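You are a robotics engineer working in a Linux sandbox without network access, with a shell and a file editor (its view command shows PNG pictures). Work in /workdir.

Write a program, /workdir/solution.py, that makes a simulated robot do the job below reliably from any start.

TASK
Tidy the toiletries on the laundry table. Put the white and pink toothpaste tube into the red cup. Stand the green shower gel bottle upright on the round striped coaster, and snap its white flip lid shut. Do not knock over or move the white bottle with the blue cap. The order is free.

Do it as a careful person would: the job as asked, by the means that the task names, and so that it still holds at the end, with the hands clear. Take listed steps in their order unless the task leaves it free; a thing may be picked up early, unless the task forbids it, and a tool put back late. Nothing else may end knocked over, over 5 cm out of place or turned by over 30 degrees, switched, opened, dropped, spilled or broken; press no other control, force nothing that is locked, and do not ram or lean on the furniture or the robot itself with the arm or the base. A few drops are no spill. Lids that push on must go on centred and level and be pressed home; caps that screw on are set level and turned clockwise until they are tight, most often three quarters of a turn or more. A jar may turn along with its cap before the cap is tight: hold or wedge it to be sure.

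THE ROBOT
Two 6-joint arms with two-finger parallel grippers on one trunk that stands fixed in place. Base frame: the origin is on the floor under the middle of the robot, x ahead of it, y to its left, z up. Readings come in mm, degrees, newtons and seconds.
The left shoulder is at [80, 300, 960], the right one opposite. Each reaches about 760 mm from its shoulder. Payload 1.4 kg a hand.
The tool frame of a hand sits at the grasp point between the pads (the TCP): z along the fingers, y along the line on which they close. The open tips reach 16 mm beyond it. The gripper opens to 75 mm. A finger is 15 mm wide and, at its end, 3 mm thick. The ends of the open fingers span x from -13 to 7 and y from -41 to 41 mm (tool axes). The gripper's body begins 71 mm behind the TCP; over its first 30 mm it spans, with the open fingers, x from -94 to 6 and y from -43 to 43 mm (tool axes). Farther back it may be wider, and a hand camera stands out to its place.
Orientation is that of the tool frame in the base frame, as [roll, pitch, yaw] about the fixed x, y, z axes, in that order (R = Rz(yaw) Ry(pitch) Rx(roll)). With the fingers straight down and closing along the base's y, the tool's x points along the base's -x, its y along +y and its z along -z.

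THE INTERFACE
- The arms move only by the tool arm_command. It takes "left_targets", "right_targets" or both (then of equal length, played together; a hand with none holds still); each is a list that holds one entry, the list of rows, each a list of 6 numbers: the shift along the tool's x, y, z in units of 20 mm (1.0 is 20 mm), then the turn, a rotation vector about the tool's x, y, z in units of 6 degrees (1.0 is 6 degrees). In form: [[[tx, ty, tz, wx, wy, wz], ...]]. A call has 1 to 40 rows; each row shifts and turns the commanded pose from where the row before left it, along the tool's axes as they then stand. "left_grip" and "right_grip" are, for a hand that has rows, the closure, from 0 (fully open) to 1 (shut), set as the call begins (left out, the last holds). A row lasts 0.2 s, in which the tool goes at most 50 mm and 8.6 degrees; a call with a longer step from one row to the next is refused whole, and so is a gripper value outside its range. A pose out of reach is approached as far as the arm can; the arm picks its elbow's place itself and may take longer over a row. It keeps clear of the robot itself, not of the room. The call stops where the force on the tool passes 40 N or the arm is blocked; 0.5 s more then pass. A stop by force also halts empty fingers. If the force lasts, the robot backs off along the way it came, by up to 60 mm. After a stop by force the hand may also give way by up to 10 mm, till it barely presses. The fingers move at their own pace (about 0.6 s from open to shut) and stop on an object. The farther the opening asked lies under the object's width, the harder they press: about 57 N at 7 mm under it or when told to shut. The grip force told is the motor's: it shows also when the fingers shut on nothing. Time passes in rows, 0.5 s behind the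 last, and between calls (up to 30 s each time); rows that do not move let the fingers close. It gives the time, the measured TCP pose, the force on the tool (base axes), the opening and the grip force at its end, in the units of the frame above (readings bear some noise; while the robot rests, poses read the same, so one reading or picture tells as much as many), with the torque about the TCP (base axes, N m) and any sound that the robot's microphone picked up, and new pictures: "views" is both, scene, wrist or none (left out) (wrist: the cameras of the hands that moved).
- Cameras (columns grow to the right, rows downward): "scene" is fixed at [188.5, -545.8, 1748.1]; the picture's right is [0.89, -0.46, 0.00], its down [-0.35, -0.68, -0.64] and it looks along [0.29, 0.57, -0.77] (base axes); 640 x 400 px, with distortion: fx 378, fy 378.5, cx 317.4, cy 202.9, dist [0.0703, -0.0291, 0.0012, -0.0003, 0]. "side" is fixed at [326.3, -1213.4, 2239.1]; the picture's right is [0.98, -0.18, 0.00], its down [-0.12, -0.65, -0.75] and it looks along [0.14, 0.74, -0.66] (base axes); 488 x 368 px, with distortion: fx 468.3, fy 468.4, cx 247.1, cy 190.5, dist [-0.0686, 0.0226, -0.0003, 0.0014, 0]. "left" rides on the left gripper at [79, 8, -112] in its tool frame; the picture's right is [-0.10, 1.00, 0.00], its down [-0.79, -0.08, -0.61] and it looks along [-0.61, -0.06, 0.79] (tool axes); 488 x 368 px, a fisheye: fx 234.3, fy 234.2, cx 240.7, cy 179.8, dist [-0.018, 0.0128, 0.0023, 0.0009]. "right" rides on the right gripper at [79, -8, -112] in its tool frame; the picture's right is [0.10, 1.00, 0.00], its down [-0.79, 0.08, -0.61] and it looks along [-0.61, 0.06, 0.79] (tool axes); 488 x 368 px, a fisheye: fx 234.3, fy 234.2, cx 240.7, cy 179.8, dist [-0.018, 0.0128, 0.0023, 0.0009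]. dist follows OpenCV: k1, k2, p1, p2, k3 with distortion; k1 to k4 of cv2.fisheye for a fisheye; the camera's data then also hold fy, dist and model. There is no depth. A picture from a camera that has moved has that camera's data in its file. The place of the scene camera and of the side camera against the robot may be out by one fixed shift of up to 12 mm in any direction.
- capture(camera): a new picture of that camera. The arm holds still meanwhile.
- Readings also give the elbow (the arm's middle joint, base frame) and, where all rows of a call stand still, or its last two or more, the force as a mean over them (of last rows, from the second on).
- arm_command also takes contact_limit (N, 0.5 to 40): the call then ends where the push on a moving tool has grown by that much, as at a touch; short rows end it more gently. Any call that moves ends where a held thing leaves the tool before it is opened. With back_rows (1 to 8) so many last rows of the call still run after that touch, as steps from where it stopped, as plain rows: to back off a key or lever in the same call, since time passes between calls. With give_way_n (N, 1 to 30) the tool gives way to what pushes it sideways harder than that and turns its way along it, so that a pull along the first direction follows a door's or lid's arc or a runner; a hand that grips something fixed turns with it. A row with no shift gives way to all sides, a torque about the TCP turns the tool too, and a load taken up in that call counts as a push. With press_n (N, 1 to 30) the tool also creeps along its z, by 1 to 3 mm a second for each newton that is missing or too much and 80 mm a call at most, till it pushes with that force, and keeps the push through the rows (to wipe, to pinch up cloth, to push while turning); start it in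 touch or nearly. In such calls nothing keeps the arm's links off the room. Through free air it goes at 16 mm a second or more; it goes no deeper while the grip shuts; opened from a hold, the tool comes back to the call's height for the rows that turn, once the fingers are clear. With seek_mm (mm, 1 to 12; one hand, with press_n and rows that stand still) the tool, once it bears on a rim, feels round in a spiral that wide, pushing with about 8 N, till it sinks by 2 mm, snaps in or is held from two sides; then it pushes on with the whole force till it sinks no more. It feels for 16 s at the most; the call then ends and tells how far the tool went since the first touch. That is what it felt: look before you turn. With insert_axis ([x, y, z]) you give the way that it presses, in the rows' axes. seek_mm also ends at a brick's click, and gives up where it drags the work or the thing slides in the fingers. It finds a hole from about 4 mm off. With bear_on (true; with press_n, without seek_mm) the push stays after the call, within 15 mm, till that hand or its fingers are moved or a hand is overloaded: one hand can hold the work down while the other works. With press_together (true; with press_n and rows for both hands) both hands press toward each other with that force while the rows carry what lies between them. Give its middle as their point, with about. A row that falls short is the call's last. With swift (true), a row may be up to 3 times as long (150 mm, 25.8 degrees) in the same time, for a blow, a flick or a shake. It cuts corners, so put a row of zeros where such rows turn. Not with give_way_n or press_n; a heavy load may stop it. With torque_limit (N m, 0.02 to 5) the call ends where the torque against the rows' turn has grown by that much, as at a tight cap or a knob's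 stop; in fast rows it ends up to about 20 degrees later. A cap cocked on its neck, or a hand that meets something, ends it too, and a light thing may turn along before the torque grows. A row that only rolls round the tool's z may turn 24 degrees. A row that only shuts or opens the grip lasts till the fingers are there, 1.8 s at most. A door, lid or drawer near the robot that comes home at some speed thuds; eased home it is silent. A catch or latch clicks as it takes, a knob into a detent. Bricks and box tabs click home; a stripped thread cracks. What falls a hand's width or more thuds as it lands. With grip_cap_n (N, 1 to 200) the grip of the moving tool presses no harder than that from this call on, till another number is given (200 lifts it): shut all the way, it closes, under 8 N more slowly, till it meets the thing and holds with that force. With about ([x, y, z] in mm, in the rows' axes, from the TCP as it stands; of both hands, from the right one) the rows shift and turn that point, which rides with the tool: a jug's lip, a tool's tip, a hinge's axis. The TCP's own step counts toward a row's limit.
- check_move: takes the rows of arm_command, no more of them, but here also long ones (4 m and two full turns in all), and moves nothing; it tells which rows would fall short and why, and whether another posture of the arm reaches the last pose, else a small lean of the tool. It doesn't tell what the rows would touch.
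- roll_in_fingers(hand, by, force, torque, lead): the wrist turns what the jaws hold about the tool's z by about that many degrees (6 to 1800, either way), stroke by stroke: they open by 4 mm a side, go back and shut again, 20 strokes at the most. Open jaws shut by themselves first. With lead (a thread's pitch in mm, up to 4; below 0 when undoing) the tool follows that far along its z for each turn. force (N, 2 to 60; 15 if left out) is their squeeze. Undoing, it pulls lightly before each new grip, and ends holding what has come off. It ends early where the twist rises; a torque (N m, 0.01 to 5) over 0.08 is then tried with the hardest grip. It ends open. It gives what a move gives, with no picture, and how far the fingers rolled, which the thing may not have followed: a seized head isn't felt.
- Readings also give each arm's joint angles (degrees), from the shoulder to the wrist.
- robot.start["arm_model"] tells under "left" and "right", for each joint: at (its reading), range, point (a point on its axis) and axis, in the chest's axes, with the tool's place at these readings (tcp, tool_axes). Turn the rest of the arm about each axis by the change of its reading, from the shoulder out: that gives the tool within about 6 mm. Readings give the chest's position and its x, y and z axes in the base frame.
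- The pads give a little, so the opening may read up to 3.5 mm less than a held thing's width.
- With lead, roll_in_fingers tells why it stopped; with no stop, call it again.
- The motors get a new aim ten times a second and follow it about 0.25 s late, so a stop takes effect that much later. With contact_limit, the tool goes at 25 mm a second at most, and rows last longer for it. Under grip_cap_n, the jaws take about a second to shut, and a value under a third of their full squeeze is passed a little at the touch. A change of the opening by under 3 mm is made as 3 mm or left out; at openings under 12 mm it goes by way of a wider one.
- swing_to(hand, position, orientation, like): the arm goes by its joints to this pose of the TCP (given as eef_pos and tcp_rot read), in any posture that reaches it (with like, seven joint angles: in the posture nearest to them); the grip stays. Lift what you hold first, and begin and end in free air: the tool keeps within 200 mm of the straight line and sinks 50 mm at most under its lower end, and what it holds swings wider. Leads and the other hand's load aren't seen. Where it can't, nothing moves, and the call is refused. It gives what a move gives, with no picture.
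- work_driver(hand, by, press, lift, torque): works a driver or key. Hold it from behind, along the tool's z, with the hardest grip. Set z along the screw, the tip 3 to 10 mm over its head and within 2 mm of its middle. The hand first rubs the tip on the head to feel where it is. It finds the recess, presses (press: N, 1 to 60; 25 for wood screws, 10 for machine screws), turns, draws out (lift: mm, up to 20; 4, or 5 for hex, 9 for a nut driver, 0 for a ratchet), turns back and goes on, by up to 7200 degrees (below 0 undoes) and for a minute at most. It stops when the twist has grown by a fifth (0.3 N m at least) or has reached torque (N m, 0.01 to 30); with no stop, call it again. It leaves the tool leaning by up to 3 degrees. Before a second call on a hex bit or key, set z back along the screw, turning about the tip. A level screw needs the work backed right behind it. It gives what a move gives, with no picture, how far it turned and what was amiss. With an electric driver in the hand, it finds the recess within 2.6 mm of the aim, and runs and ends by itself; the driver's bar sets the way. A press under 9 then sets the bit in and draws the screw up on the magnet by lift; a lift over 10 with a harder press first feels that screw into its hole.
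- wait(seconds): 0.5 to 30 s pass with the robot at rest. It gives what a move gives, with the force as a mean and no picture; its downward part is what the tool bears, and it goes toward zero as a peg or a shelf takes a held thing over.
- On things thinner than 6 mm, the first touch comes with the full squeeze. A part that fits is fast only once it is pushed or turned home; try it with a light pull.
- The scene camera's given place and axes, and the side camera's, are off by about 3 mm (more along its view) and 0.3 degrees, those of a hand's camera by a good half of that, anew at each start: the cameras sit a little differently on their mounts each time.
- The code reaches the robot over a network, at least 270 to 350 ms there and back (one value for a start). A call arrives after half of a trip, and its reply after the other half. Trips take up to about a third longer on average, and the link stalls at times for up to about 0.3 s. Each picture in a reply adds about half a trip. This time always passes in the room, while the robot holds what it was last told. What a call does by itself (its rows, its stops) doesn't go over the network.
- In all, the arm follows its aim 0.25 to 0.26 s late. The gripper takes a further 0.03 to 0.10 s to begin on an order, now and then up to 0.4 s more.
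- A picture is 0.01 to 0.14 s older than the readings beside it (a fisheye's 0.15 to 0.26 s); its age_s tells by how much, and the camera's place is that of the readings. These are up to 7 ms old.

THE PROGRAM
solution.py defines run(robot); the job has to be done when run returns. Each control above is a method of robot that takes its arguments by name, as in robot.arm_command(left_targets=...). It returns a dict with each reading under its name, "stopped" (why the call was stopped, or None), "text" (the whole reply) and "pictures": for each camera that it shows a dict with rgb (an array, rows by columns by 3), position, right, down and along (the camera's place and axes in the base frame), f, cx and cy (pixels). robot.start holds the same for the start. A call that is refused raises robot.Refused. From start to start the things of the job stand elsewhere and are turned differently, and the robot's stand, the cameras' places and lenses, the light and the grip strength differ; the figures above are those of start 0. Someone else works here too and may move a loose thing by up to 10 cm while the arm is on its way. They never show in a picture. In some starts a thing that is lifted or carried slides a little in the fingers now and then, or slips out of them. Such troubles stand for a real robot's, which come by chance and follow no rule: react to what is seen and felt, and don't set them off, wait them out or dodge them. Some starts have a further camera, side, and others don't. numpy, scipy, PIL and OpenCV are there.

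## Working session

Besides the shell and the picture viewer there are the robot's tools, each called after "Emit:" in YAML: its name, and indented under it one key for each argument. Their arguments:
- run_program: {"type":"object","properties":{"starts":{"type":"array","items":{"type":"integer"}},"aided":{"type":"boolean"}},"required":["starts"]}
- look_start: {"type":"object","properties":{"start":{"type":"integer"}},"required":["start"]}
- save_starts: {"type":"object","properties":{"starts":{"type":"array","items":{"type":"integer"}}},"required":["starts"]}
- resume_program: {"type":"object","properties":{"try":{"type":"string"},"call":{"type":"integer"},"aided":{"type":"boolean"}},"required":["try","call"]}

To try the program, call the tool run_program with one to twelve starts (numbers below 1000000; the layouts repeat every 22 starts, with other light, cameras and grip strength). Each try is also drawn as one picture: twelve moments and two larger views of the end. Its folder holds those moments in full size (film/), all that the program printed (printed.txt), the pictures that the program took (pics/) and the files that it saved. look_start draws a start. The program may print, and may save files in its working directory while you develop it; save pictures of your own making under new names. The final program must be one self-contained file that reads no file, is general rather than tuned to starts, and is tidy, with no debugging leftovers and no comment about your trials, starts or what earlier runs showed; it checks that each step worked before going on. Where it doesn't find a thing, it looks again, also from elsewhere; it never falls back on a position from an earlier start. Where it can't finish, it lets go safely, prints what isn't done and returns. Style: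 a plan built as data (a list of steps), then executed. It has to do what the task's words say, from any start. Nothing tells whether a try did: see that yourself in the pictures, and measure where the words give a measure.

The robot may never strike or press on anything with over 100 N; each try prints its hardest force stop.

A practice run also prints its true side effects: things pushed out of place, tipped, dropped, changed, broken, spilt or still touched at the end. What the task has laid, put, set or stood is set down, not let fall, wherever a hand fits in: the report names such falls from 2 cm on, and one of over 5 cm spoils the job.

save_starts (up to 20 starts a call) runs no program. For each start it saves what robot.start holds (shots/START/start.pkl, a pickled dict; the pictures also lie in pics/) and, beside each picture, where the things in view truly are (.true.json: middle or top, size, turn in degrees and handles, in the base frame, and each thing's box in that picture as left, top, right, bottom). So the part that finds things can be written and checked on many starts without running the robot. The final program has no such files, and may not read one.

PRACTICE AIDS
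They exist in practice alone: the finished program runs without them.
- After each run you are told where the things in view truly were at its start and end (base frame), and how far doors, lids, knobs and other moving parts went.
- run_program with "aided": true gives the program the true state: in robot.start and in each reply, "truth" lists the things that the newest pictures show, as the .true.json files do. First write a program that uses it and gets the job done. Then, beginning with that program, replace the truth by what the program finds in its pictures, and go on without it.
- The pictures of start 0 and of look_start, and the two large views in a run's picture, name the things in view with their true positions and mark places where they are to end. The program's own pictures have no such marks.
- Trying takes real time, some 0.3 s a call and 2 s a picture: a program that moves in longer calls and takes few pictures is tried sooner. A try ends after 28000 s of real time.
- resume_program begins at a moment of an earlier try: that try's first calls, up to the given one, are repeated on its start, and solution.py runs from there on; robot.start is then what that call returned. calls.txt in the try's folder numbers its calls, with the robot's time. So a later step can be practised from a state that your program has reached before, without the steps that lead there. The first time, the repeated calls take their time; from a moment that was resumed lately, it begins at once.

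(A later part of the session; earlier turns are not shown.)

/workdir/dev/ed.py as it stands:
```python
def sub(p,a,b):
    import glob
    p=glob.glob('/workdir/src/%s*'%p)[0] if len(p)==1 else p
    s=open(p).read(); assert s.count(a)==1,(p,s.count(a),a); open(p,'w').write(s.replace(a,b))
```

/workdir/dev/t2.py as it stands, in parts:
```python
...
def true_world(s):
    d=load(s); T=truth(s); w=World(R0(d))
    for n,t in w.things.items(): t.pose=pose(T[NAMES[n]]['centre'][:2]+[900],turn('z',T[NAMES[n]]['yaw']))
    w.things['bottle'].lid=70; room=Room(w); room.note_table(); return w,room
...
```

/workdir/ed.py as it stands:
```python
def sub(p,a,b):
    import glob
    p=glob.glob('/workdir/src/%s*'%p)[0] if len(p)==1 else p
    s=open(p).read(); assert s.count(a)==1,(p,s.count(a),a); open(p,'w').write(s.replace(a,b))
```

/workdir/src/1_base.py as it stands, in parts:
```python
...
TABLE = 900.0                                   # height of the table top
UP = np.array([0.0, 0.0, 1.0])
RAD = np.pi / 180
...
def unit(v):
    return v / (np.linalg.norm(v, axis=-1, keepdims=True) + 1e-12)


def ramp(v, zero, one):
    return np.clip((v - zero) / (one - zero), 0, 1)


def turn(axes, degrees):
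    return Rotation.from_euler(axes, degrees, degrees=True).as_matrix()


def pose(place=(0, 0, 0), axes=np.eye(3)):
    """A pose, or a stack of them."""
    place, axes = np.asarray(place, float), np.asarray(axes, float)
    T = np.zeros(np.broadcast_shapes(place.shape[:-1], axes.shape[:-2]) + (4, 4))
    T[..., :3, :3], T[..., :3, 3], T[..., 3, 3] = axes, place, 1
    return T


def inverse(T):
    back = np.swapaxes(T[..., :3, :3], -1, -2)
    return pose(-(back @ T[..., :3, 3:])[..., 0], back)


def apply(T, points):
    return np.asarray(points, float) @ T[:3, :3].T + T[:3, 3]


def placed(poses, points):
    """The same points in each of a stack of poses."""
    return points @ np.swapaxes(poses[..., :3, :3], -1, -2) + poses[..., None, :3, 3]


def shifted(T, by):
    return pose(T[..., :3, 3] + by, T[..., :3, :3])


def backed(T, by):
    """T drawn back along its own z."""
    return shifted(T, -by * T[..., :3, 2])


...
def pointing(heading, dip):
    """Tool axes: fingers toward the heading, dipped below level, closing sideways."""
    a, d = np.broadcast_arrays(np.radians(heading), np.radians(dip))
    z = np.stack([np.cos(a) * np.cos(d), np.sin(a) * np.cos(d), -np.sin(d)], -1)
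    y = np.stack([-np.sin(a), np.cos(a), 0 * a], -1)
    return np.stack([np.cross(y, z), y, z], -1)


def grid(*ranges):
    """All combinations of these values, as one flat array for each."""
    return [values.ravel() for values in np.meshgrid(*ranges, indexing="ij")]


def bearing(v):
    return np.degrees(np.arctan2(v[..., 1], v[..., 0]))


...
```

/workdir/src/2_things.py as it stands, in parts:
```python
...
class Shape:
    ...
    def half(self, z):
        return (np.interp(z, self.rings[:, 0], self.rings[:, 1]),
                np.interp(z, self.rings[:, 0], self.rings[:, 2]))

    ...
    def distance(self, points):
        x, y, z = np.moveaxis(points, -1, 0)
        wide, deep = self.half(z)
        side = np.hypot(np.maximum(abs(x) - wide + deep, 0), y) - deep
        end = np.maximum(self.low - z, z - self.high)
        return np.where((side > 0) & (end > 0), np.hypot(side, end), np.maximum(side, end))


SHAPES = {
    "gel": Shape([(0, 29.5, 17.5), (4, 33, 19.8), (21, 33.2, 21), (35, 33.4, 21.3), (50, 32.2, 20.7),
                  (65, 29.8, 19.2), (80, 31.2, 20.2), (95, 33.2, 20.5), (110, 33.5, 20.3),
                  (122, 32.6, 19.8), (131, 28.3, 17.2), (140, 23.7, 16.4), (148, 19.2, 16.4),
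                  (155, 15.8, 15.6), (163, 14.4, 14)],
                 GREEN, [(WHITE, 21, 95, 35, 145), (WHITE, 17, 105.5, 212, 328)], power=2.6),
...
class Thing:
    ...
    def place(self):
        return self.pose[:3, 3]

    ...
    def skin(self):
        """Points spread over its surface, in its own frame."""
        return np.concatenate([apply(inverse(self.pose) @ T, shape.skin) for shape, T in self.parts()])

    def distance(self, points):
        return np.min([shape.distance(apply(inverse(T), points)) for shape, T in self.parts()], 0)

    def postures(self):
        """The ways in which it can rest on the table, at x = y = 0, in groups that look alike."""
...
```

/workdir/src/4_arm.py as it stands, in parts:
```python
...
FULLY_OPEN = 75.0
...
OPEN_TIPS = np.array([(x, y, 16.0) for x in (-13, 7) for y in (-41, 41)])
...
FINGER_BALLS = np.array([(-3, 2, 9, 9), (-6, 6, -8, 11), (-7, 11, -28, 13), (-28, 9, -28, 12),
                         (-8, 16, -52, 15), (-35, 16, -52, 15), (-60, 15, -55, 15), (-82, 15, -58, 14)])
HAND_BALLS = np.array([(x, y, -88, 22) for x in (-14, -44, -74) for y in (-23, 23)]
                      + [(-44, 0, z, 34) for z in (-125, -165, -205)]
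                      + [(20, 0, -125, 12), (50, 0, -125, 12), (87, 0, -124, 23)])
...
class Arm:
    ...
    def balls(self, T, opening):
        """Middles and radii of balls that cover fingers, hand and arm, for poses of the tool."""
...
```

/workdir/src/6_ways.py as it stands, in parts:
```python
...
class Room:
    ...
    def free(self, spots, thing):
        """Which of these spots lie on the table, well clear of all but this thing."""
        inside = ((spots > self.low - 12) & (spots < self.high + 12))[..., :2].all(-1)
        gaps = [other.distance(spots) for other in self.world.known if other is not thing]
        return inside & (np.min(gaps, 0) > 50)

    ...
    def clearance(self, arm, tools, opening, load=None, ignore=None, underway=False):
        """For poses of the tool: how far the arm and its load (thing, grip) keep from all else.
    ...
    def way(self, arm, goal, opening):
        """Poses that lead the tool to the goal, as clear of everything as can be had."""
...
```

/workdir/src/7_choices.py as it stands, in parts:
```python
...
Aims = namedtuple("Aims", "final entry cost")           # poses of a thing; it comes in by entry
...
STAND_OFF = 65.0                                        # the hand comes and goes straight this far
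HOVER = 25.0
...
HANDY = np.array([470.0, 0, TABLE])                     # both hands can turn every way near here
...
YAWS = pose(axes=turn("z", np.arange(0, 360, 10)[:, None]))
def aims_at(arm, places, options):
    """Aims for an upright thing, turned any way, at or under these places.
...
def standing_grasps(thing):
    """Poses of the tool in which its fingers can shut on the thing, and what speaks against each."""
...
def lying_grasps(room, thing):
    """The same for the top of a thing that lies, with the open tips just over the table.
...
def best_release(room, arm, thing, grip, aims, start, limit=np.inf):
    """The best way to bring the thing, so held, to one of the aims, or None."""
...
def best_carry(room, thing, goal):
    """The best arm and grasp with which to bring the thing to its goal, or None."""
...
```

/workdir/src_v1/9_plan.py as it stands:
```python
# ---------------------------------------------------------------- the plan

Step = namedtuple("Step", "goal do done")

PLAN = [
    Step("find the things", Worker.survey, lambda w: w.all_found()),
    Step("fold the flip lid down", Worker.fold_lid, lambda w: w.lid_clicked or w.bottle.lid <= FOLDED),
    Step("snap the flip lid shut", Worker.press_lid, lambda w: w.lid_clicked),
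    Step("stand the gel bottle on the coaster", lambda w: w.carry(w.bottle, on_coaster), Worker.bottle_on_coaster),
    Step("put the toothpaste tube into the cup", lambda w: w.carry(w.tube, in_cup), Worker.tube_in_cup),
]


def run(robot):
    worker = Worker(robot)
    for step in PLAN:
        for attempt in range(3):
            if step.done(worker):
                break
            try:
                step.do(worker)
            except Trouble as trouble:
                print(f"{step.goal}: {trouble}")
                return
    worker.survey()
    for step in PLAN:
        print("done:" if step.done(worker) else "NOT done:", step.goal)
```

```bash
cd /workdir && cat src/8_work.py src/9_plan.py
```

```text
# ---------------------------------------------------------------- doing the work

LOOKOUTS = [(-30, 320, 60), (30, 320, 60), (0, 420, 45)]        # heading, reach and dip of the hand
LAST_LEG = 110.0                                # this far from its goal, the hand stops for a look
EMPTY = 1.5                                     # fingers that are less open hold nothing
LOOSENED = 18.0                                 # a thing that has slid this far is gripped anew


class Worker:
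    def __init__(self, robot):
        self.world = World(robot)
        self.room = Room(self.world)
        self.arms = list(self.world.arms.values())
        self.bottle, self.tube, self.cup, self.coaster = (
            self.world.things[name] for name in ("bottle", "tube", "cup", "coaster"))
        self.withdrawn = False                  # both hands are at home and have looked from there
        self.lid_clicked = False

    # ------------------------------------------------------------ going and looking

    def travel(self, arm, goal, opening=None, short_by=0.0):
        self.withdrawn = False
        way = [arm.pose, *self.room.way(arm, goal, arm.opening if opening is None else opening)]
        poses = np.concatenate([between(a, b, 10, 3) for a, b in zip(way, way[1:])])
        left = np.r_[np.cumsum(effort(poses[:0:-1], poses[-2::-1]))[::-1], 0]
        stride = 2 if arm.held else 3
        poses = poses[left >= short_by] if left[0] > 1.6 * short_by else poses
        arm.move(poses[::-stride][::-1], stride=40, opening=opening)
        arm.anchor()

    def park(self, arm):
        if effort(arm.pose, arm.home) > 40:
            self.travel(arm, arm.home)

    def feel(self, arm):
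        """Makes sure that the hand still has what it took."""
        arm.play([], still=3)
        if arm.opening < EMPTY:
            raise Trouble(f"the {self.world.release(arm).name} has slipped out of the fingers")

    def look(self, arm, *things):
        """Looks from where the arm is; these things must not be gone."""
        if arm.held:
            self.feel(arm)
        self.world.look(arm)
        if arm.held and arm.held.seen < 1:
            self.feel(arm)
        for thing in things:
            if thing.seen < 0:
                raise Trouble(f"the {thing.name} is no longer where it was")

    def approach(self, choose, things, opening=None):
        """Goes to the pose that choose names and looks from there, until the choice stays the same."""
        for visit in range(10):
            arm, ready, choice = choose()
            if visit and effort(arm.pose, ready) < NEAR:
                arm.settle(ready)
                return arm, choice
            for other in self.arms:
                if other is not arm:
                    self.park(other)
            self.travel(arm, ready, opening, LAST_LEG)
            self.look(arm, *things)
        raise Trouble("the things don't keep still")

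    def survey(self):
        """Draws both hands back and looks at everything."""
        if not self.world.known:
            self.world.look()
            self.room.note_table()
        for arm in self.arms:
            self.park(arm)
        self.world.look(*self.arms)
        self.world.drop_denied()
        self.room.note_table()
        self.withdrawn = True

    def find(self):
        """Surveys the table and, while a thing is missing, looks for it from elsewhere."""
        self.survey()
        for arm, (heading, reach, dip) in itertools.product(self.arms, LOOKOUTS):
            if not self.all_found():
                place = arm.base + turn("z", heading) @ [reach, 0, 200]
                with suppress(Trouble):
                    self.park(next(other for other in self.arms if other is not arm))
                    self.travel(arm, pose(place, pointing(heading, dip)))
                    self.world.look(arm)
                    self.room.note_table()

    def recover(self):
        """After trouble: looks at what has happened, and again with the hands drawn back."""
        for arm in self.arms:
            if effort(arm.pose, arm.home) > 40:
                arm.send([])
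                self.world.look(arm)
                try:
                    self.park(arm)
                except Trouble:
                    arm.send([shifted(backed(arm.pose, 40), 20 * UP)], stride=10)
        with suppress(Trouble):
            self.survey()

    # ------------------------------------------------------------ the lid

    def note_click(self, arm):
        if arm.clicked:
            self.lid_clicked, self.bottle.lid = True, 0

    def fold_lid(self):
        def choose():
            arm, start = cheapest(folds(self.room, self.bottle))
            return arm, start, start[None, :3, :3]

        arm, axes = self.approach(choose, [self.bottle], opening=0)
        if self.bottle.lid > FOLDED:
            arc = lid_arc(self.bottle, axes, np.arange(self.bottle.lid, 9, -10))[:, 0]
            arm.clicked = False
            arm.move(arc, stride=6)
            arm.settle(arc[-1], within=3)
            self.note_click(arm)
            arm.move([shifted(arc[-1], HOVER * UP)], stride=10)
            self.look(arm, self.bottle)

    def press_lid(self):
        def choose():
            if self.bottle.lid > FOLDED or self.bottle.lies:
                raise Trouble("the lid isn't ready to be pressed")
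            arm, touch = cheapest(presses(self.room, self.bottle))
            return arm, shifted(touch, HOVER * UP), touch

        arm, touch = self.approach(choose, [self.bottle], opening=0)
        arm.clicked = False
        arm.move([shifted(touch, 8 * UP)], stride=8)
        arm.settle(shifted(touch, 8 * UP))
        arm.move([touch], stride=4)
        for force in np.arange(3, 42, 2.5):
            stopped = arm.send([touch], lift=-force, still=2)
            off = arm.pose[:3, 3] - touch[:3, 3]
            if stopped or arm.clicked or np.hypot(*off[:2]) > 10 or off[2] < -12 - force * 0.6:
                break
        self.note_click(arm)
        arm.move([touch])
        arm.move([shifted(touch, HOVER * UP)], stride=10)
        self.look(arm, self.bottle)

    # ------------------------------------------------------------ carrying

    def grasp(self, arm, thing, grasp, squeeze):
        """Goes straight in from the stand-off and shuts the fingers on the thing."""
        arm.move([backed(grasp, 25)], stride=12)
        arm.settle(backed(grasp, 25), within=3)
        arm.move([grasp], stride=8)
        arm.settle(grasp)
        arm.fingers(0, grip_cap_n=squeeze)
        if arm.opening < EMPTY:
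            arm.fingers(FULLY_OPEN)
            arm.move([backed(grasp, STAND_OFF)], stride=10)
            raise Trouble(f"the fingers missed the {thing.name}")
        arm.held, arm.grip = thing, inverse(arm.pose) @ thing.pose

    def take_up(self, thing, goals):
        """Grips the standing thing so that it can be brought to the first goal that allows it."""
        def choose():
            for goal in goals:
                carry = not thing.lies and best_carry(self.room, thing, goal)
                if carry:
                    return carry.arm, backed(carry.grasp, STAND_OFF), carry.grasp
            raise Trouble(f"no arm can take the {thing.name}")

        arm, grasp = self.approach(choose, [thing], opening=FULLY_OPEN)
        self.grasp(arm, thing, grasp, thing.kind["squeeze"])
        arm.send([shifted(arm.pose, HOVER * UP)], stride=6)
        return arm

    def hoist(self, thing):
        """Lifts the lying thing by its top, held so lightly that it swings upright."""
        def choose():
            if not thing.lies:
                raise Trouble(f"the {thing.name} isn't lying after all")
            arm, (low, high) = cheapest(hoists(self.room, thing))
            return arm, backed(low, STAND_OFF), (low, high)

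        arm, (low, high) = self.approach(choose, [thing], opening=FULLY_OPEN)
        self.grasp(arm, thing, low, thing.kind["light_squeeze"])
        arc = hoist_arc(thing, low, high)
        yaw = bearing(high[:3, 1]) - bearing(arm.grip[1, :3])
        arm.grip = inverse(high) @ pose([*thing.place[:2], TABLE], turn("z", yaw))
        for piece in np.array_split(arc, 3):
            arm.send(piece, lift=arm.weight / 2)
            self.feel(arm)
        arm.fingers(0, grip_cap_n=thing.kind["squeeze"])
        arm.send([shifted(high, HOVER * UP)], stride=6)
        return arm

    def set_down(self, arm, goals, target):
        """Brings the held thing to the first of the goals that its grip allows."""
        thing = arm.held

        def choose():
            for goal in goals:
                aims = goal(self.room, arm, thing)
                release = len(aims.cost) and best_release(self.room, arm, thing, arm.grip, aims, arm.pose)
                if release:
                    return arm, release.entry, release
            raise Trouble(f"the {thing.name} can't be put down as it is held")

        _, release = self.approach(choose, target)
        almost = shifted(release.final, 8 * UP)
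        try:
            arm.move([almost], stride=8)
        except Trouble:
            arm.send([release.entry], stride=8)
            raise
        arm.settle(almost, within=3)
        arm.send([shifted(release.final, -2 * UP)], lift=0, stride=4, still=2)
        self.let_go(arm)

    def let_go(self, arm):
        arm.send([], lift=0, trim=np.zeros(6))
        arm.fingers(min(arm.opening + 40, FULLY_OPEN))
        self.world.release(arm)
        arm.move([backed(shifted(arm.pose, 4 * UP), STAND_OFF)], stride=10)
        self.world.look(arm)

    def carry(self, thing, goal, *target):
        """Carries the thing to its goal or, failing that, to where it can be taken up better."""
        goals = [goal, stood_handy]
        arm = self.hoist(thing) if thing.lies else self.take_up(thing, goals)
        held_at = inverse(arm.grip)[:3, 3]
        for attempt in range(6):
            try:
                self.look(arm)
                slid = np.linalg.norm(inverse(arm.grip)[:3, 3] - held_at)
                if attempt < 4:
                    return self.set_down(arm, ([right_below] if slid > LOOSENED else []) + goals, target)
                return self.set_down(arm, [right_below, stood_handy], [])
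            except Trouble as trouble:
                if arm.held is None:
                    raise
                print(f"while carrying the {thing.name}: {trouble}")
        height = apply(arm.pose @ arm.grip, thing.skin())[:, 2].min() - TABLE
        arm.send([shifted(arm.pose, -height * UP)], stride=4)
        self.let_go(arm)

    # ------------------------------------------------------------ checks

    def knows(self, names):
        return all(self.world.things[name].pose is not None for name in names)

    def all_found(self):
        return self.knows(KINDS)

    def bottle_on_coaster(self):
        foot = apply(inverse(self.coaster.pose), self.bottle.place)
        return self.bottle.seen >= 0 and self.bottle.lean < 6 and np.hypot(*foot[:2]) < 20

    def tube_in_cup(self):
        foot = apply(inverse(self.cup.pose), self.tube.place)
        return self.tube.seen >= 0 and not self.tube.lies and np.hypot(*foot[:2]) < 35 and foot[2] < 50


# ---------------------------------------------------------------- the plan

Step = namedtuple("Step", "goal needs tries do done")

PLAN = [
    Step("find the things", [], 4, Worker.find, Worker.all_found),
    Step("have the gel bottle upright for its lid", ["bottle"], 4,
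         lambda w: w.carry(w.bottle, stood_handy), lambda w: w.lid_clicked or not w.bottle.lies),
    Step("fold the flip lid down", ["bottle"], 5, Worker.fold_lid, lambda w: w.bottle.lid <= FOLDED),
    Step("snap the flip lid shut", ["bottle"], 4, Worker.press_lid, lambda w: w.lid_clicked),
    Step("stand the gel bottle on the coaster", ["bottle", "coaster"], 10,
         lambda w: w.carry(w.bottle, on_coaster, w.coaster), Worker.bottle_on_coaster),
    Step("put the toothpaste tube into the cup", ["tube", "cup"], 10,
         lambda w: w.carry(w.tube, in_cup, w.cup), Worker.tube_in_cup),
    Step("draw the hands back and look over the work", [], 6, Worker.survey, lambda w: w.withdrawn),
]


def run(robot):
    worker, tried = Worker(robot), Counter()

    def is_done(step):
        return worker.knows(step.needs) and step.done(worker)

    def is_due(step):
        return worker.knows(step.needs) and tried[step.goal] < step.tries and not is_done(step)

    while step := next(filter(is_due, PLAN), None):
        tried[step.goal] += 1
        try:
            step.do(worker)
        except (Trouble, robot.Refused) as trouble:
            print(f"{step.goal}: {trouble}")
            worker.recover()
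    left = [step.goal for step in PLAN if not is_done(step)]
    print("Not done: " + "; ".join(left) if left else "All done.")
```

```bash
cd /workdir && grep -n "laid_handy" -A14 src_v2/7_choices.py | head -60; grep -n "def lying_grasps" -A22 src_v2/7_choices.py; grep -n "def best_carry" -A26 src_v2/7_choices.py; cat dev/t9.py; cat dev/t2.py
```

```text
58:def laid_handy(room, arm, thing):
59-    """Aims for laying a thing down near the robot, its foot toward it, to be stood up from there."""
60-    spots, middle = table_spots(room)[:60], 85 * UP
61-    lying = next(group for group in thing.postures() if abs(group[0][2, 2]) < 0.5)
62-    lying = max(lying, key=lambda T: T[2, :2] @ thing.pose[2, :2])
63-    turned = YAWS @ shifted(lying, -apply(lying, middle) * [1, 1, 0])
64-    final = shifted(turned, (spots - TABLE * UP)[:, None]).reshape(-1, 4, 4)
65-    final = final[room.free(placed(final, np.outer([0, 1, 2], middle)), thing).all(1)]
66-    outward = placed(final, [middle])[:, 0] - arm.base
67-    cost = np.linalg.norm(outward, axis=1) / 5 - 60 * (unit(outward) * final[:, :3, 2]).sum(1)
68-    return Aims(final, shifted(final, HOVER * UP), cost - cost.min(initial=np.inf))
69-
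70-
71-def standing_grasps(thing):
72-    """Poses of the tool in which its fingers can shut on the thing, and what speaks against each."""
83:def lying_grasps(room, thing):
84-    """The same for a thing that lies: across its axis, with the open tips just over the table."""
85-    heights, prices = np.array(thing.kind["lying_grips"], float).T
86-    which, flip, slant, tilt = grid(range(len(heights)), (0, 180), range(-60, 61, 10), range(-18, 19, 6))
87-    axes = pointing(bearing(thing.pose[:3, 2]), 90) @ turn("zyx", np.c_[flip, slant, tilt])
88-    tools = pose(apply(thing.pose, np.outer(heights[which], UP)), axes)
89-    tips, coaster = placed(tools, OPEN_TIPS), room.world.things["coaster"]
90-    ground = TABLE + (0 if coaster.pose is None else COASTER_TOP * (coaster.distance(tips) < 8))
91-    back = np.maximum((ground + 3 - tips[..., 2]).max(1), 0) / -axes[:, 2, 2]
92-    cost = prices[which] + abs(slant) / 10 + abs(tilt) / 2 + 15 * ramp(back, 5, 12)
93-    return shifted(tools, -back[:, None] * axes[..., 2])[back < 12], cost[back < 12]
94-
95-
96-def tightness(leeway, gap):
97-    """What speaks against poses that leave little leeway or clearance."""
98-    return np.where((leeway > 1.5) & (gap > 6),
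99-                    25 * ramp(leeway, 15, 0) ** 2 + 40 * ramp(gap, 35, 5) ** 2, np.inf)
100-
101-
102-def detour(start, poses):
103-    """What speaks against going to these poses rather than staying at the start."""
104-    way = effort(start, poses)
105-    return way / 25 + 5 * ramp(way, NEAR, 2 * NEAR)
127:def best_carry(room, thing, goal):
128-    """The best arm and grasp with which to bring the thing to its goal, or None."""
129-    best, limit = None, np.inf
130-    tools, own_cost = lying_grasps(room, thing) if thing.lies else standing_grasps(thing)
131-    ways = np.array([tools, shifted(tools, HOVER * UP), backed(tools, STAND_OFF)])
132-    for arm in room.world.arms.values():
133-        leeway = arm.leeway(ways, np.array([0, thing.kind["weight"], 0])[:, None, None]).min(0)
134-        k, aims = np.flatnonzero(leeway > 0), goal(room, arm, thing)
135-        if not len(k) or not len(aims.cost):
136-            continue
137-        gap = room.clearance(arm, ways[:, k], FULLY_OPEN, ignore=thing).min(0)
138-        cost = own_cost[k] + tightness(leeway[k], gap) + detour(arm.pose, ways[2, k])
139-        for grasp, so_far in zip(tools[k[cost.argsort()]], np.sort(cost)):
140-            if so_far >= limit:
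141-                break
142-            grip = inverse(grasp) @ thing.pose
143-            release = best_release(room, arm, thing, grip, aims, grasp, limit - so_far)
144-            if release:
145-                limit = so_far + release.cost
146-                best = Carry(limit, arm, grasp)
147-    return best
148-
149-
150-def lid_arc(bottle, axes, angles):
151-    """Poses of the tool whose fingertips lie on the outside of the lid at these angles."""
152-    tips = apply(bottle.pose, [HINGE + turn("x", -angle) @ [0, -29, 7.4] for angle in angles])
153-    return pose(tips[:, None] - axes @ FINGERTIP, axes)
# coverage of lying recovery
import sys; sys.path[:0]=['/workdir','/workdir/dev']
from t2 import *
from multiprocessing import Pool
name=sys.argv[1]
def job(i):
    rng=np.random.default_rng(i); w,room=true_world(i%22); t=w.things[name]; goal=on_coaster if name=='bottle' else in_cup
    for a in w.arms.values(): a.reading=a.home
    B=w.things['bottle']; B.lid=0; target=w.things['coaster' if name=='bottle' else 'cup']
    if name=='tube': B.pose=shifted(pose(w.things['coaster'].place,B.pose[:3,:3]),8*UP)
    p0=t.place.copy(); P=[T for g in list(t.postures())[1:] for T in g]
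    for k in range(100):
        foot=p0+(target.place-p0)*rng.uniform(0,0.8)+rng.normal(0,15,3); foot[2]=0
        t.pose=shifted(P[rng.integers(len(P))],foot); t.pose=shifted(t.pose,t.pose[:3,2]*[20,20,0])
        sk=apply(t.pose,t.skin())
        if min(o.distance(sk).min() for o in w.known if o is not t)>2 and apply(t.pose,70*UP)[0]>room.low[0]-50: break
    mid=apply(t.pose,t.kind['top']*UP); rel=bearing(t.pose[:3,2]); o=[]; t0=time.process_time()
    r=min(np.hypot(*(mid-a.base)[:2]) for a in w.arms.values())
    try: a,(low,high)=cheapest(hoists(room,t))
    except Trouble: return i,mid[:2].round(),'r%d'%r,round(rel),['NONE']
    try: room.way(a,backed(low,STAND_OFF),75)
    except Trouble: o.append('!way')
    a.reading=high; t.pose=pose(high[:3,3]-t.kind['top']*UP,turn('z',bearing(high[:3,1]))); a.held,a.grip=t,inverse(high)@t.pose
    for g in (goal,stood_handy):
        rr=best_release(room,a,t,a.grip,g(room,a,t),high)
        if rr: break
    if not rr: o.append('NOREL')
    else:
        try: room.way(a,rr.entry,40); o.append(g.__name__)
        except Trouble: o.append('!way2')
    return i,mid[:2].round(),'r%d'%r,round(rel),o,'%.1fs'%(time.process_time()-t0)
R=Pool(2).map(job,range(int(sys.argv[2])),1)
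print(*[' '.join(map(str,r)) for r in R if 'NO' in str(r[4]) or '!' in str(r[4]) or 'v' in sys.argv],sep=' | ')
print(Counter(' '.join(r[4]) for r in R))
# offline: plans from true places for saved starts
import sys,time; sys.path[:0]=['/workdir']
from cam import *
import glob as G
for f in sorted(G.glob('/workdir/src/[1-9]*.py')): exec(compile(open(f).read(),f,'exec'))
np.set_printoptions(precision=1,suppress=True,linewidth=200)
NAMES={'bottle':'shower gel bottle','tube':'toothpaste tube','cup':'glazed cup','coaster':'beaded coaster','cleaner':'cream cleaner'}
class R0:
    def __init__(s,d): s.start=d
def hd(arm,T): 
    z=T[:3,2]; return '%s h%4.0f d%3.0f'%(arm.side[0],(bearing(z)-bearing(T[:3,3]-arm.base)+180)%360-180,-np.degrees(np.arcsin(z[2])))
def true_world(s):
    d=load(s); T=truth(s); w=World(R0(d))
    for n,t in w.things.items(): t.pose=pose(T[NAMES[n]]['centre'][:2]+[900],turn('z',T[NAMES[n]]['yaw']))
    w.things['bottle'].lid=70; room=Room(w); room.note_table(); return w,room
if __name__=='__main__':
  for s in range(int(sys.argv[1]),int(sys.argv[2])):
    w,room=true_world(s); t0=time.process_time(); o='%2d'%s
    for a in w.arms.values():
        g=pose(a.base+[200,0,170],pointing(0,50))
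        try: o+=' park%d'%len(room.way(a,g,75))
        except Trouble as e: o+=' NOPARK'
        a.reading=g
    B=w.things['bottle']; p=cheapest(presses(room,B)); assert cheapest(folds(room,B))
    if p: T=p[1]; o+=' | lid '+hd(p[0],T)+' %2.0fN'%(MOST_WIND_UP/abs(levers(p[0].side,T,FINGERTIP)/STIFFNESS).max())
    else: o+=' | NOPUSH'
    B.lid=0
    for t,goal in ((B,on_coaster),(w.things['tube'],in_cup)):
        c=best_carry(room,t,goal)
        if not c: o+=' | %s NONE'%t.name; continue
        a=c.arm; grip=inverse(c.grasp)@t.pose; r=best_release(room,a,t,grip,goal(room,a,t),c.grasp); home=a.reading
        o+=' | %s c%3.0f %s -> %s'%(t.name[:3],c.cost,hd(a,c.grasp),hd(a,r.final))
        try:
            n=len(room.way(a,backed(c.grasp,STAND_OFF),75)); a.reading=shifted(c.grasp,HOVER*UP); a.held,a.grip=t,grip
            way=room.way(a,r.entry,20); o+=' way %d,%d up%3.0f'%(n,len(way),max(T[2,3] for T in way)-c.grasp[2,3])
        except Trouble as e: o+=' NOWAY'
        a.held=None; a.reading=home; t.pose=r.final@grip; o+=' lean%2.0f lw%2.0f'%(t.lean,min(a.leeway(r.final),a.leeway(r.entry)))
    print(o,'%.1fs'%(time.process_time()-t0))
```

```bash
cd /workdir && cat dev/log.py dev/xlib.py | head -150; cat dev/knock_only.py; nproc; free -g
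```

```text
# ---- development logging (not part of the final program)
import pickle, copy, sys, time
_log=open('log.txt','w',buffering=1)
def L(*a): print(*a,file=_log)
_looks=[]
class _Spy:
    def __init__(s,r): s.r=r; s.start=r.start; s.n=0; s.truth=tr(r.start); s.pics={}; s.t=0
    def capture(s,**k):
        o=s.r.capture(**k); s.n+=1; s.truth.update(tr(o)); s.fresh.update(tr(o)); s.pics[k['camera']]=s.n; return o
    def arm_command(s,**k):
        o=s.r.arm_command(**k); s.n+=1; s.t=o['t']; return o
    def __getattr__(s,n): return getattr(s.r,n)
def snapshot(w):
    d=dict(doubt=w.doubt.copy(),cams={c.name:c.pose.copy() for c in w.cameras})
    d['things']={n:{k:copy.deepcopy(v) for k,v in vars(t).items() if k!='kind'} for n,t in w.things.items()}
    d['arms']={n:{k:(v.name if isinstance(v,Thing) else copy.deepcopy(v)) for k,v in vars(a).items() if k not in('robot','reply')} for n,a in w.arms.items()}
    return d
def errs(w,T):
    o=''
    for n,t in w.things.items():
        if t.pose is None: o+=' | %s LOST'%n[:3]; continue
        o+=' | %s%s'%(n[:3],['?','','!'][t.seen])
        if NAMES[n] in T:
            q=T[NAMES[n]]; e=apply(t.pose,{'bottle':87.5,'tube':82.3,'cup':44.7,'coaster':4,'cleaner':103}[n]*UP)-q['centre']
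            o+=' %.0f %.0f %.0f'%tuple(e+0.01)
            if n in('bottle','tube'): o+=' l%.0f/%s'%(t.lean,q['tilt'])
        else: o+=' @%.0f %.0f %.0f l%.0f'%(*t.place,t.lean)
    return o+' | lid %s/%s'%(w.things['bottle'].lid,T.get('shower gel bottle flip lid',{}).get('now'))
_look=World.look
def look(w,*arms,**k):
    r=w.robot; r.pics={}; r.fresh={}; before=snapshot(w); t0=time.process_time()
    out=_look(w,*arms,**k)
    _looks.append(dict(before=before,arms=[a.side for a in arms],pics=r.pics,truth=r.fresh)); pickle.dump(_looks,open('looks.pkl','wb'))
    L('LOOK%d #%d %s %.1fs'%(len(_looks)-1,r.n,''.join(a.side[0] for a in arms),time.process_time()-t0)+errs(w,r.fresh))
    return out
World.look=look
_send=Arm.send
def send(a,way,**k):
    st=_send(a,way,**k); e=difference(a.pose,way[-1]) if len(way) else np.zeros(6)
    L('   %s#%d t%.0f %s n%d'%(a.side[0],a.robot.n,a.robot.t,sys._getframe(2 if sys._getframe(1).f_code.co_name=='move' else 1).f_code.co_name,len(way)),a.pose[:3,3].round().astype(int),'e',e[:3].round(),'%.1f'%(np.linalg.norm(e[3:])/RAD),'lift %.0f'%a.lift,'Fz',a.reply[a.side+'_wrist_force'][2],'op',a.opening,a.reply[a.side+'_grasp_force'],state(a.reply,'BT' if a.held is None else a.held.name[0].upper()) if a.held or 'lid' in sys._getframe(1).f_code.co_name else '',brief(a.reply))
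    return st
Arm.send=send
_play=Arm.play
_plays=[]
def play(a,aims,*p,**k):
    c0,r0=a.command,a.reading
    st=_play(a,aims,*p,**k)
    _plays.append(dict(side=a.side,n=a.robot.n,c0=c0,r0=r0,aims=np.array(aims),c=a.command,r=a.reading,st=st,held=a.held and a.held.name,lift=a.lift,op=a.opening,F=a.reply[a.side+'_wrist_force'],q=a.reply.get(a.side+'_joint angles')))
    pickle.dump(_plays,open('plays.pkl','wb'))
    return st
Arm.play=play
_run=run
def run(robot): _run(_Spy(robot))

np.set_printoptions(precision=1,suppress=True,linewidth=200)
NAMES={'bottle':'shower gel bottle','tube':'toothpaste tube','cup':'glazed cup','coaster':'beaded coaster','cleaner':'cream cleaner'}
def tr(reply): return {t['name']:t for t in reply.get('truth',[])}
def brief(r): return ' / '.join(l for l in r['text'].split('\n') if not l.startswith(('right_','left_','chest','t:','left joints','right joints')))
def say(tag,arm,goal=None):
    r=arm.reply; e=difference(arm.pose,arm.pose if goal is None else goal)
    print(tag,arm.side[0],'t',r['t'],'at',arm.pose[:3,3],'err',e[:3],e[3:]/RAD,'F',arm.force,'op',arm.opening,r[arm.side+'_grasp_force'],brief(r))
def seed(w,reply):
    T=tr(reply)
    for n,t in w.things.items():
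        if NAMES[n] in T:
            t.pose=pose(list(T[NAMES[n]]['centre'][:2])+[900],turn('z',T[NAMES[n]]['yaw'])); w.forget(t,spread(.5,.5,.5,.3,.3,1))
def state(reply,which='B'):
    T=tr(reply); o=''
    for k,n in (('B','shower gel bottle'),('T','toothpaste tube'),('C','glazed cup')):
        if n in T and k in which: o+=' %s%s y%d tilt %s'%(k,[int(v) for v in T[n]['centre']],T[n]['yaw'],T[n]['tilt'])
    if 'shower gel bottle flip lid' in T: o+=' lid %s'%T['shower gel bottle flip lid']['now']
    return o
def report(w,*arms):
    for a in arms: print('   offs',a.offsets/RAD,'rest',a.rest[:3],a.rest[3:]/RAD,'true-read',a.pose[:3,3]-a.reading[:3,3],[(t.name[:3],)+tuple(int(x) for x in w.views[a].match(t,w.known)) for t in w.known], 'lid',w.things['bottle'].lid)
def settle(arm,goal,n=2,**kw):
    for i in range(n):
        if apart(arm.pose,goal)[0]<1.2: break
        arm.send([goal],still=1,**kw)

# ---- development: tip each thing out of the hand once
_set_down=Worker.set_down; _knocked=set()
def set_down(w,arm,goals,target):
    t=arm.held
    if t.name not in _knocked and t.name in KNOCK:
        _knocked.add(t.name); rng=np.random.default_rng(SEED+int(abs(tr(w.world.robot.start)['toothpaste tube']['centre'][0]))+len(t.name))
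        for k in range(300):
            a=rng.uniform(0,360); f=rng.uniform(0,0.5); d=turn('z',a)[:,0]
            T=shifted(arm.pose,f*(target[0].place-t.place)*[1,1,0]+5*UP); foot=(T@arm.grip)[:3,3]
            R=pose(foot)@pose(axes=Rotation.from_rotvec(np.cross(UP,d)*30*RAD).as_matrix())@pose(-foot); T2=R@T
            line=np.r_[foot[:2],TABLE+20]+np.outer([0,60,120,190],d)
            if min(np.hypot(*(line[2]-b)[:2]) for b in BASES.values())>600 and k<200: continue
            if arm.leeway(T2)>3 and line[:,0].min()>w.room.low[0]-25 and min(o.distance(line).min() for o in w.world.known if o is not t)>(35 if k<150 else 10) and w.room.clearance(arm,T2[None],75,ignore=t)[0]>10 and w.room.furniture(line).min()>30: break
        L('KNOCK',t.name,'toward %.0f'%a,'f %.2f'%f,k)
        w.travel(arm,T); arm.move([T2],stride=10); arm.fingers(75); arm.move([backed(T2,60)]); arm.fingers(75); arm.fingers(0)
        w.look(arm)
    return _set_down(w,arm,goals,target)
Worker.set_down=set_down
2
               total        used        free      shared  buff/cache   available
Mem:               3           0           3           0           0           3
Swap:              0           0           0
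```

```bash
cd /workdir && export OPENBLAS_NUM_THREADS=1 && cp -r src src_v3 && python3 - <<'E'
from ed import sub
sub('7',"    tools, own_cost = standing_grasps(thing)\n","    tools, own_cost = lying_grasps(room, thing) if thing.lies else standing_grasps(thing)\n")
sub('2',"middle=55, top=100, squeeze=14, light_squeeze=3,","middle=55, top=85, squeeze=14, light_squeeze=3,")
E
cat > dev/t10.py <<'E'
# map: from which lying poses can the tube be stood up rigidly
import sys; sys.path[:0]=['/workdir','/workdir/dev']
from t2 import *
from multiprocessing import Pool
def job(a):
    x,y=a; w,room=true_world(0); t=w.things['tube']
    for a in w.arms.values(): a.reading=a.home
    w.things['bottle'].pose=pose([560,330,900]); w.things['coaster'].pose=pose([560,330,900]); w.things['cup'].pose=pose([650,100,900]); w.things['bottle'].lid=0
    room.low[:2]=[350,-320]; room.high[:2]=[880,330]
    o='%4d %4d r%3d b%4d: '%(x,y,np.hypot(x-60,y+300),bearing(np.array([x-60,y+300])))
    for yaw in range(0,360,30):
        T=pose((TABLE+19)*UP,turn('zxz',[0,96,yaw+90])); T=shifted(T,np.array([x,y,0])-apply(T,85*UP)*[1,1,0]); t.pose=T
        c=best_carry(room,t,stood_handy)
        o+=' %4s'%('%s%d'%(c.arm.side[0],c.cost) if c else '-')
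    return o
print(' '*21,*['%4d'%y for y in range(0,360,30)],'(bearing foot->top)')
for o in Pool(2).imap(job,[(x,y) for y in (-300,-150,0) for x in (380,440,500,560,620)]): print(o)
E
time python3 dev/t10.py
```

```text
                         0   30   60   90  120  150  180  210  240  270  300  330 (bearing foot->top)
 380 -300 r320 b   0:     -    -  r79  r63  r59  r58  r58  r60  r59  r75    -    -
 440 -300 r380 b   0:     -    - r108  r65  r59  r59  r59  r61  r64 r109    -    -
 500 -300 r440 b   0:     -    -    -  r67  r61  r60  r61  r63  r66 r114    -    -
 560 -300 r500 b   0:     -    -    -  r70  r64  r63  r63  r65  r69    -    -    -
 620 -300 r560 b   0:     -    -    -  r80  r67  r66  r66  r69  r72    -    -    -
 380 -150 r353 b  25:     -    -  l68  l66  r58  r56  r56  r58  r57  r57  r62 r102
 440 -150 r408 b  21:     -    -  l89  l67  r58  r57  r57  r59  r58  r58  r64    -
 500 -150 r464 b  18:     -    -    -  l89  r61  r58  r59  r60  r60  r60  r79    -
 560 -150 r522 b  16:     -    -    -    -  r66  r61  r61  r62  r62  r63    -    -
 620 -150 r579 b  14:     -    -    -    -  r90  r64  r64  r65  r66  r90    -    -
 380    0 r438 b  43:     -  l83  l60  l60  l60  r60  l60  l60  r60  r60  r60  r83
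 440    0 r484 b  38:     -    -  l65  l60  l61  r60  l60  l60  r61  r60  r65    -
 500    0 r532 b  34:     -    -  l67  l62  l62  r62  l61  l62  r62  r62  r67    -
 560    0 r583 b  30:     -    -    -  l79  l65  l65  r64  r65  r64  r68    -    -
 620    0 r635 b  28:     -    -    -    -    -    -  r87  r87  r87 r103    -    -
real	0m30.681s
user	0m54.874s
sys	0m4.541s
```

```bash
cd /workdir && export OPENBLAS_NUM_THREADS=1 && python3 - <<'E'
from ed import sub
sub('2',"middle=55, top=85, squeeze=14, light_squeeze=3,","middle=55, lying_grip=80, squeeze=14,")
sub('2',"weight=2.6, middle=75, top=170, squeeze=45, light_squeeze=7,","weight=2.6, middle=75, lying_grip=170, squeeze=45,")
sub('4',"""        hand = np.concatenate([finger, finger * [1, -1, 1, 1], HAND_BALLS])
""","""        hand = np.r_[np.c_[finger, finger * [1, -1, 1, 1]].reshape(-1, 4), HAND_BALLS]
""")
sub('4','''"""Middles and radii of balls that cover fingers, hand and arm, for poses of the tool."""''',
 '''"""For poses of the tool: middles and radii of balls that cover the arm, from the tips back."""''')
sub('6',"""            ground[..., :2 * len(FINGER_BALLS)] += 25
""","""            ground[..., :4] += 25
""")
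sub('6',"""At work it will be at home, and the fingers
        may come close to the table.""","""At work it will be at home, and the
        fingertips may come close to the table.""")
sub('7','''def stood_handy(room, arm, thing):
    x, y = grid(np.arange(room.low[0], room.high[0], 35), np.arange(room.low[1], room.high[1], 35))
    spots = np.stack([x, y, TABLE + 0 * x], -1)
    spots = spots[room.free(spots, thing) & (np.linalg.norm(spots - thing.place, axis=1) > 20)]
    spots = spots[np.linalg.norm(spots - HANDY, axis=1).argsort()[:40]]
    aims = aims_at(arm, spots, [(0, 0, 0, HOVER, 0)])
    return aims._replace(cost=np.linalg.norm(aims.final[:, :3, 3] - HANDY, axis=1) / 10)
''','''def handy_spots(room, thing):
    x, y = grid(np.arange(room.low[0], room.high[0], 35), np.arange(room.low[1], room.high[1], 35))
    spots = np.stack([x, y, TABLE + 0 * x], -1)
    spots = spots[room.free(spots, thing) & (np.linalg.norm(spots - thing.place, axis=1) > 20)]
    return spots[np.linalg.norm(spots - HANDY, axis=1).argsort()[:60]]


def stood_handy(room, arm, thing):
    aims = aims_at(arm, handy_spots(room, thing), [(0, 0, 0, HOVER, 0)])
    return aims._replace(cost=np.linalg.norm(aims.final[:, :3, 3] - HANDY, axis=1) / 10)


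def laid_handy(room, arm, thing):
    """Aims for laying the thing down with its top toward the robot, so that a hand can stand it up."""
    axis, spots = np.outer([0, 80, 160], UP), handy_spots(room, thing)
    lying = max(list(thing.postures())[1], key=lambda T: T[2, :3] @ thing.pose[2, :3])
    turned = YAWS @ shifted(lying, -apply(lying, axis[1]) * [1, 1, 0])
    final = shifted(turned, (spots - TABLE * UP)[:, None]).reshape(-1, 4, 4)
    final = final[room.free(placed(final, axis), thing).all(1)]
    middle, top = placed(final, axis)[:, 1], final[:, :3, 2]
    cost = np.linalg.norm(middle - HANDY, axis=1) / 5 + 60 * (1 + (top * unit(middle - arm.base)).sum(1))
    return Aims(final, shifted(final, HOVER * UP), cost)
''')
sub('7','''    """The same for the top of a thing that lies, with the open tips just over the table.
''','''    """The same for a thing that lies, with the open tips just over the table.
''')
sub('7','''    top = apply(thing.pose, thing.kind["top"] * UP)
    axes = pointing(bearing(thing.pose[:3, 2]) + askew, 90) @ turn("zyx", np.c_[flip, slant, tilt])
    tips, coaster = placed(pose(top, axes), OPEN_TIPS), room.world.things["coaster"]
''','''    spot = apply(thing.pose, thing.kind["lying_grip"] * UP)
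    axes = pointing(bearing(thing.pose[:3, 2]) + askew, 90) @ turn("zyx", np.c_[flip, slant, tilt])
    tips, coaster = placed(pose(spot, axes), OPEN_TIPS), room.world.things["coaster"]
''')
sub('7','''    tools = backed(pose(top, axes), back[:, None])
    wide, deep = SHAPES[thing.kind["parts"][0]].half(thing.kind["top"])
    bite = (top[2] - placed(tools, OPEN_TIPS * [1, 0, 1])[..., 2].min(1)
            - (wide - deep) * abs(np.sin(tilt * RAD)))
    cost = abs(slant) / 10 + abs(tilt) / 2 + abs(askew) / 3 + 20 * ramp(bite, 11, 4)
    return tools[bite > 4], cost[bite > 4]
''','''    tools = backed(pose(spot, axes), back[:, None])
    wide, deep = SHAPES[thing.kind["parts"][0]].half(thing.kind["lying_grip"])
    bite = (spot[2] - placed(tools, OPEN_TIPS * [1, 0, 1])[..., 2].min(1)
            - (wide - deep) * abs(np.sin(tilt * RAD)))
    palm = (thing.distance(placed(tools, HAND_BALLS[:, :3])) - HAND_BALLS[:, 3]).min(1)
    cost = abs(slant) / 10 + abs(tilt) / 2 + abs(askew) / 3 + 20 * ramp(bite, 11, 4) + ramp(palm, 15, 0) * 20
    good = (bite > 4) & (palm > 1)
    return tools[good], cost[good]
''')
sub('7','''    high = pose([*thing.place[:2], TABLE + thing.kind["top"]],''','''    high = pose([*thing.place[:2], TABLE + thing.kind["lying_grip"]],''')
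sub('7','''        middles, radii = arm.balls(low, FULLY_OPEN)
        palm = (thing.distance(middles) - radii)[:, 2 * len(FINGER_BALLS):].min(1) + 5
        gap = np.minimum(room.clearance(arm, ways, FULLY_OPEN, ignore=thing).min(0), palm)
''','''        gap = room.clearance(arm, ways, FULLY_OPEN, ignore=thing).min(0)
''')
E
sed -i 's/kind\[.top.\]/kind["lying_grip"]/g' dev/t9.py
cat > dev/t11.py <<'E'
# coverage of lying tube recovery (rigid)
import sys; sys.path[:0]=['/workdir','/workdir/dev']
from t2 import *
from multiprocessing import Pool
def job(i):
    rng=np.random.default_rng(i); w,room=true_world(i%22); t=w.things['tube']
    for a in w.arms.values(): a.reading=a.home
    B=w.things['bottle']; B.lid=0; target=w.things['cup']
    B.pose=shifted(pose(w.things['coaster'].place,B.pose[:3,:3]),8*UP)
    p0=t.place.copy(); P=[T for g in list(t.postures())[1:] for T in g]
    for k in range(100):
        foot=p0+(target.place-p0)*rng.uniform(0,0.8)+rng.normal(0,15,3); foot[2]=0
        t.pose=shifted(P[rng.integers(len(P))],foot); t.pose=shifted(t.pose,t.pose[:3,2]*[20,20,0])
        sk=apply(t.pose,t.skin())
        if min(o.distance(sk).min() for o in w.known if o is not t)>2 and apply(t.pose,70*UP)[0]>room.low[0]-50: break
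    mid=apply(t.pose,80*UP); rel=bearing(t.pose[:3,2]); o=[]; t0=time.process_time()
    r=min(np.hypot(*(mid-a.base)[:2]) for a in w.arms.values())
    for step in range(4):
        for g in (in_cup,stood_handy,laid_handy):
            c=best_carry(room,t,g)
            if c: break
        if not c: o.append('NONE'); break
        a=c.arm
        try: room.way(a,backed(c.grasp,STAND_OFF),75)
        except Trouble: o.append('!way')
        a.reading=shifted(c.grasp,HOVER*UP); a.held,a.grip=t,inverse(c.grasp)@t.pose; t.pose=a.pose@a.grip
        rr=best_release(room,a,t,a.grip,g(room,a,t),a.pose)
        if not rr: o.append('NOREL'); break
        try: room.way(a,rr.entry,40); o.append(g.__name__)
        except Trouble: o.append('!way2'+g.__name__)
        t.pose=rr.final@a.grip; a.held=None; a.reading=a.home
        if g is in_cup: break
    return i,mid[:2].round(),'r%d'%r,round(rel),o,'%.1fs'%(time.process_time()-t0)
R=Pool(2).map(job,range(int(sys.argv[1])),1)
print(*[' '.join(map(str,r)) for r in R if 'NO' in str(r[4]) or '!' in str(r[4]) or 'v' in sys.argv],sep=' | ')
print(Counter(' '.join(r[4]) for r in R), max(float(r[5][:-1]) for r in R))
E
time python3 dev/t11.py 88
```

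```text
1 [759. -31.] r749 -10 ['NONE'] 0.1s | 2 [ 738. -160.] r692 30 ['NONE'] 0.1s | 13 [ 644. -290.] r584 -30 ['NONE'] 0.1s | 15 [667. -27.] r665 50 ['NONE'] 0.0s | 16 [ 690. -241.] r633 -90 ['NONE'] 0.0s | 19 [ 793. -170.] r743 10 ['NONE'] 0.0s | 20 [ 766. -120.] r728 -10 ['NONE'] 0.0s | 23 [707. -77.] r684 -50 ['NONE'] 0.0s | 24 [667. -86.] r643 110 ['NONE'] 0.0s | 30 [788. -35.] r774 -10 ['NONE'] 0.0s | 32 [ 593. -274.] r533 130 ['!way2stood_handy', 'in_cup'] 1.5s | 35 [ 588. -435.] r545 -90 ['laid_handy', '!way2in_cup'] 1.3s | 40 [ 678. -367.] r622 -90 ['NONE'] 0.0s | 42 [ 733. -160.] r687 -70 ['NONE'] 0.0s | 43 [ 527. -177.] r483 110 ['!way2in_cup'] 1.5s | 46 [ 809. -194.] r756 -50 ['NONE'] 0.0s | 52 [704. -54.] r689 -70 ['NONE'] 0.0s | 56 [ 681. -136.] r642 -90 ['NONE'] 0.0s | 59 [677.  -6.] r683 30 ['NONE'] 0.1s | 62 [ 749. -319.] r689 -50 ['NONE'] 0.1s | 63 [ 791. -243.] r733 -10 ['NONE'] 0.1s | 71 [549. -96.] r529 130 ['!way2stood_handy', 'in_cup'] 1.3s | 74 [ 682. -124.] r646 -90 ['NONE'] 0.0s | 76 [ 730. -346.] r671 -110 ['NONE'] 0.0s | 78 [ 659. -211.] r605 -90 ['NONE'] 0.0s | 80 [720.  55.] r704 -10 ['NONE'] 0.0s | 84 [ 803. -238.] r745 10 ['NONE'] 0.0s | 86 [ 669. -183.] r620 -90 ['NONE'] 0.1s | 87 [ 629. -122.] r596 50 ['NONE'] 0.0s
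Counter({'stood_handy in_cup': 37, 'NONE': 25, 'laid_handy in_cup': 7, 'laid_handy stood_handy in_cup': 6, 'in_cup': 6, 'laid_handy laid_handy laid_handy laid_handy': 3, '!way2stood_handy in_cup': 2, 'laid_handy !way2in_cup': 1, '!way2in_cup': 1}) 2.8
real	0m41.682s
user	1m19.896s
sys	0m1.381s
```

```bash
cd /workdir && export OPENBLAS_NUM_THREADS=1 && python3 - <<'E'
from ed import sub
sub('2',"lying_grip=80,","lying_grips=(80, 25),")
sub('2',"lying_grip=170,","lying_grips=(170,),")
sub('7','''    flip, slant, tilt, askew = grid((0, 180), range(-60, 61, 10), range(-24, 25, 6), (-28, -14, 0, 14, 28))
    spot = apply(thing.pose, thing.kind["lying_grip"] * UP)
''','''    height, flip, slant, tilt, askew = grid(thing.kind["lying_grips"], (0, 180), range(-60, 61, 10),
                                            range(-24, 25, 6), range(-28, 29, 14))
    spot = apply(thing.pose, np.outer(height, UP))
''')
sub('7','''.half(thing.kind["lying_grip"])
    bite = (spot[2] -''','''.half(height)
    bite = (spot[:, 2] -''')
sub('7','''TABLE + thing.kind["lying_grip"]]''','''TABLE + thing.kind["lying_grips"][0]]''')
E
sed -i 's/kind\["lying_grip"\]/kind["lying_grips"][0]/g' dev/t9.py
sed -i "s/if 'NO' in str(r\[4\]) or/if 'NO' in str(r[4]) or len(r[4])>3 or/" dev/t11.py
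time python3 dev/t11.py 88
```

```text
1 [759. -31.] r749 -10 ['NONE'] 0.1s | 13 [ 644. -290.] r584 -30 ['NONE'] 0.1s | 16 [ 690. -241.] r633 -90 ['NONE'] 0.1s | 19 [ 793. -170.] r743 10 ['NONE'] 0.1s | 20 [ 766. -120.] r728 -10 ['NONE'] 0.1s | 23 [707. -77.] r684 -50 ['NONE'] 0.1s | 24 [667. -86.] r643 110 ['NONE'] 0.1s | 25 [ 721. -296.] r661 -50 ['laid_handy', 'laid_handy', 'stood_handy', 'in_cup'] 4.9s | 30 [788. -35.] r774 -10 ['NONE'] 0.1s | 32 [ 593. -274.] r533 130 ['!way2stood_handy', 'in_cup'] 2.0s | 34 [ 636. -216.] r582 -70 ['laid_handy', 'laid_handy', 'stood_handy', 'in_cup'] 3.4s | 35 [ 588. -435.] r545 -90 ['laid_handy', '!way2in_cup'] 4.7s | 40 [ 678. -367.] r622 -90 ['NONE'] 0.1s | 42 [ 733. -160.] r687 -70 ['NONE'] 0.1s | 43 [ 527. -177.] r483 110 ['!way2in_cup'] 2.8s | 46 [ 809. -194.] r756 -50 ['NONE'] 0.1s | 52 [704. -54.] r689 -70 ['NONE'] 0.1s | 56 [ 681. -136.] r642 -90 ['NONE'] 0.1s | 63 [ 791. -243.] r733 -10 ['NONE'] 0.1s | 71 [549. -96.] r529 130 ['!way2stood_handy', 'in_cup'] 1.8s | 74 [ 682. -124.] r646 -90 ['NONE'] 0.1s | 76 [ 730. -346.] r671 -110 ['NONE'] 0.1s | 80 [720.  55.] r704 -10 ['NONE'] 0.1s | 84 [ 803. -238.] r745 10 ['NONE'] 0.1s
Counter({'stood_handy in_cup': 37, 'NONE': 18, 'laid_handy in_cup': 12, 'laid_handy stood_handy in_cup': 9, 'in_cup': 6, 'laid_handy laid_handy stood_handy in_cup': 2, '!way2stood_handy in_cup': 2, 'laid_handy !way2in_cup': 1, '!way2in_cup': 1}) 7.7
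real	1m30.520s
user	2m57.721s
sys	0m0.900s
```

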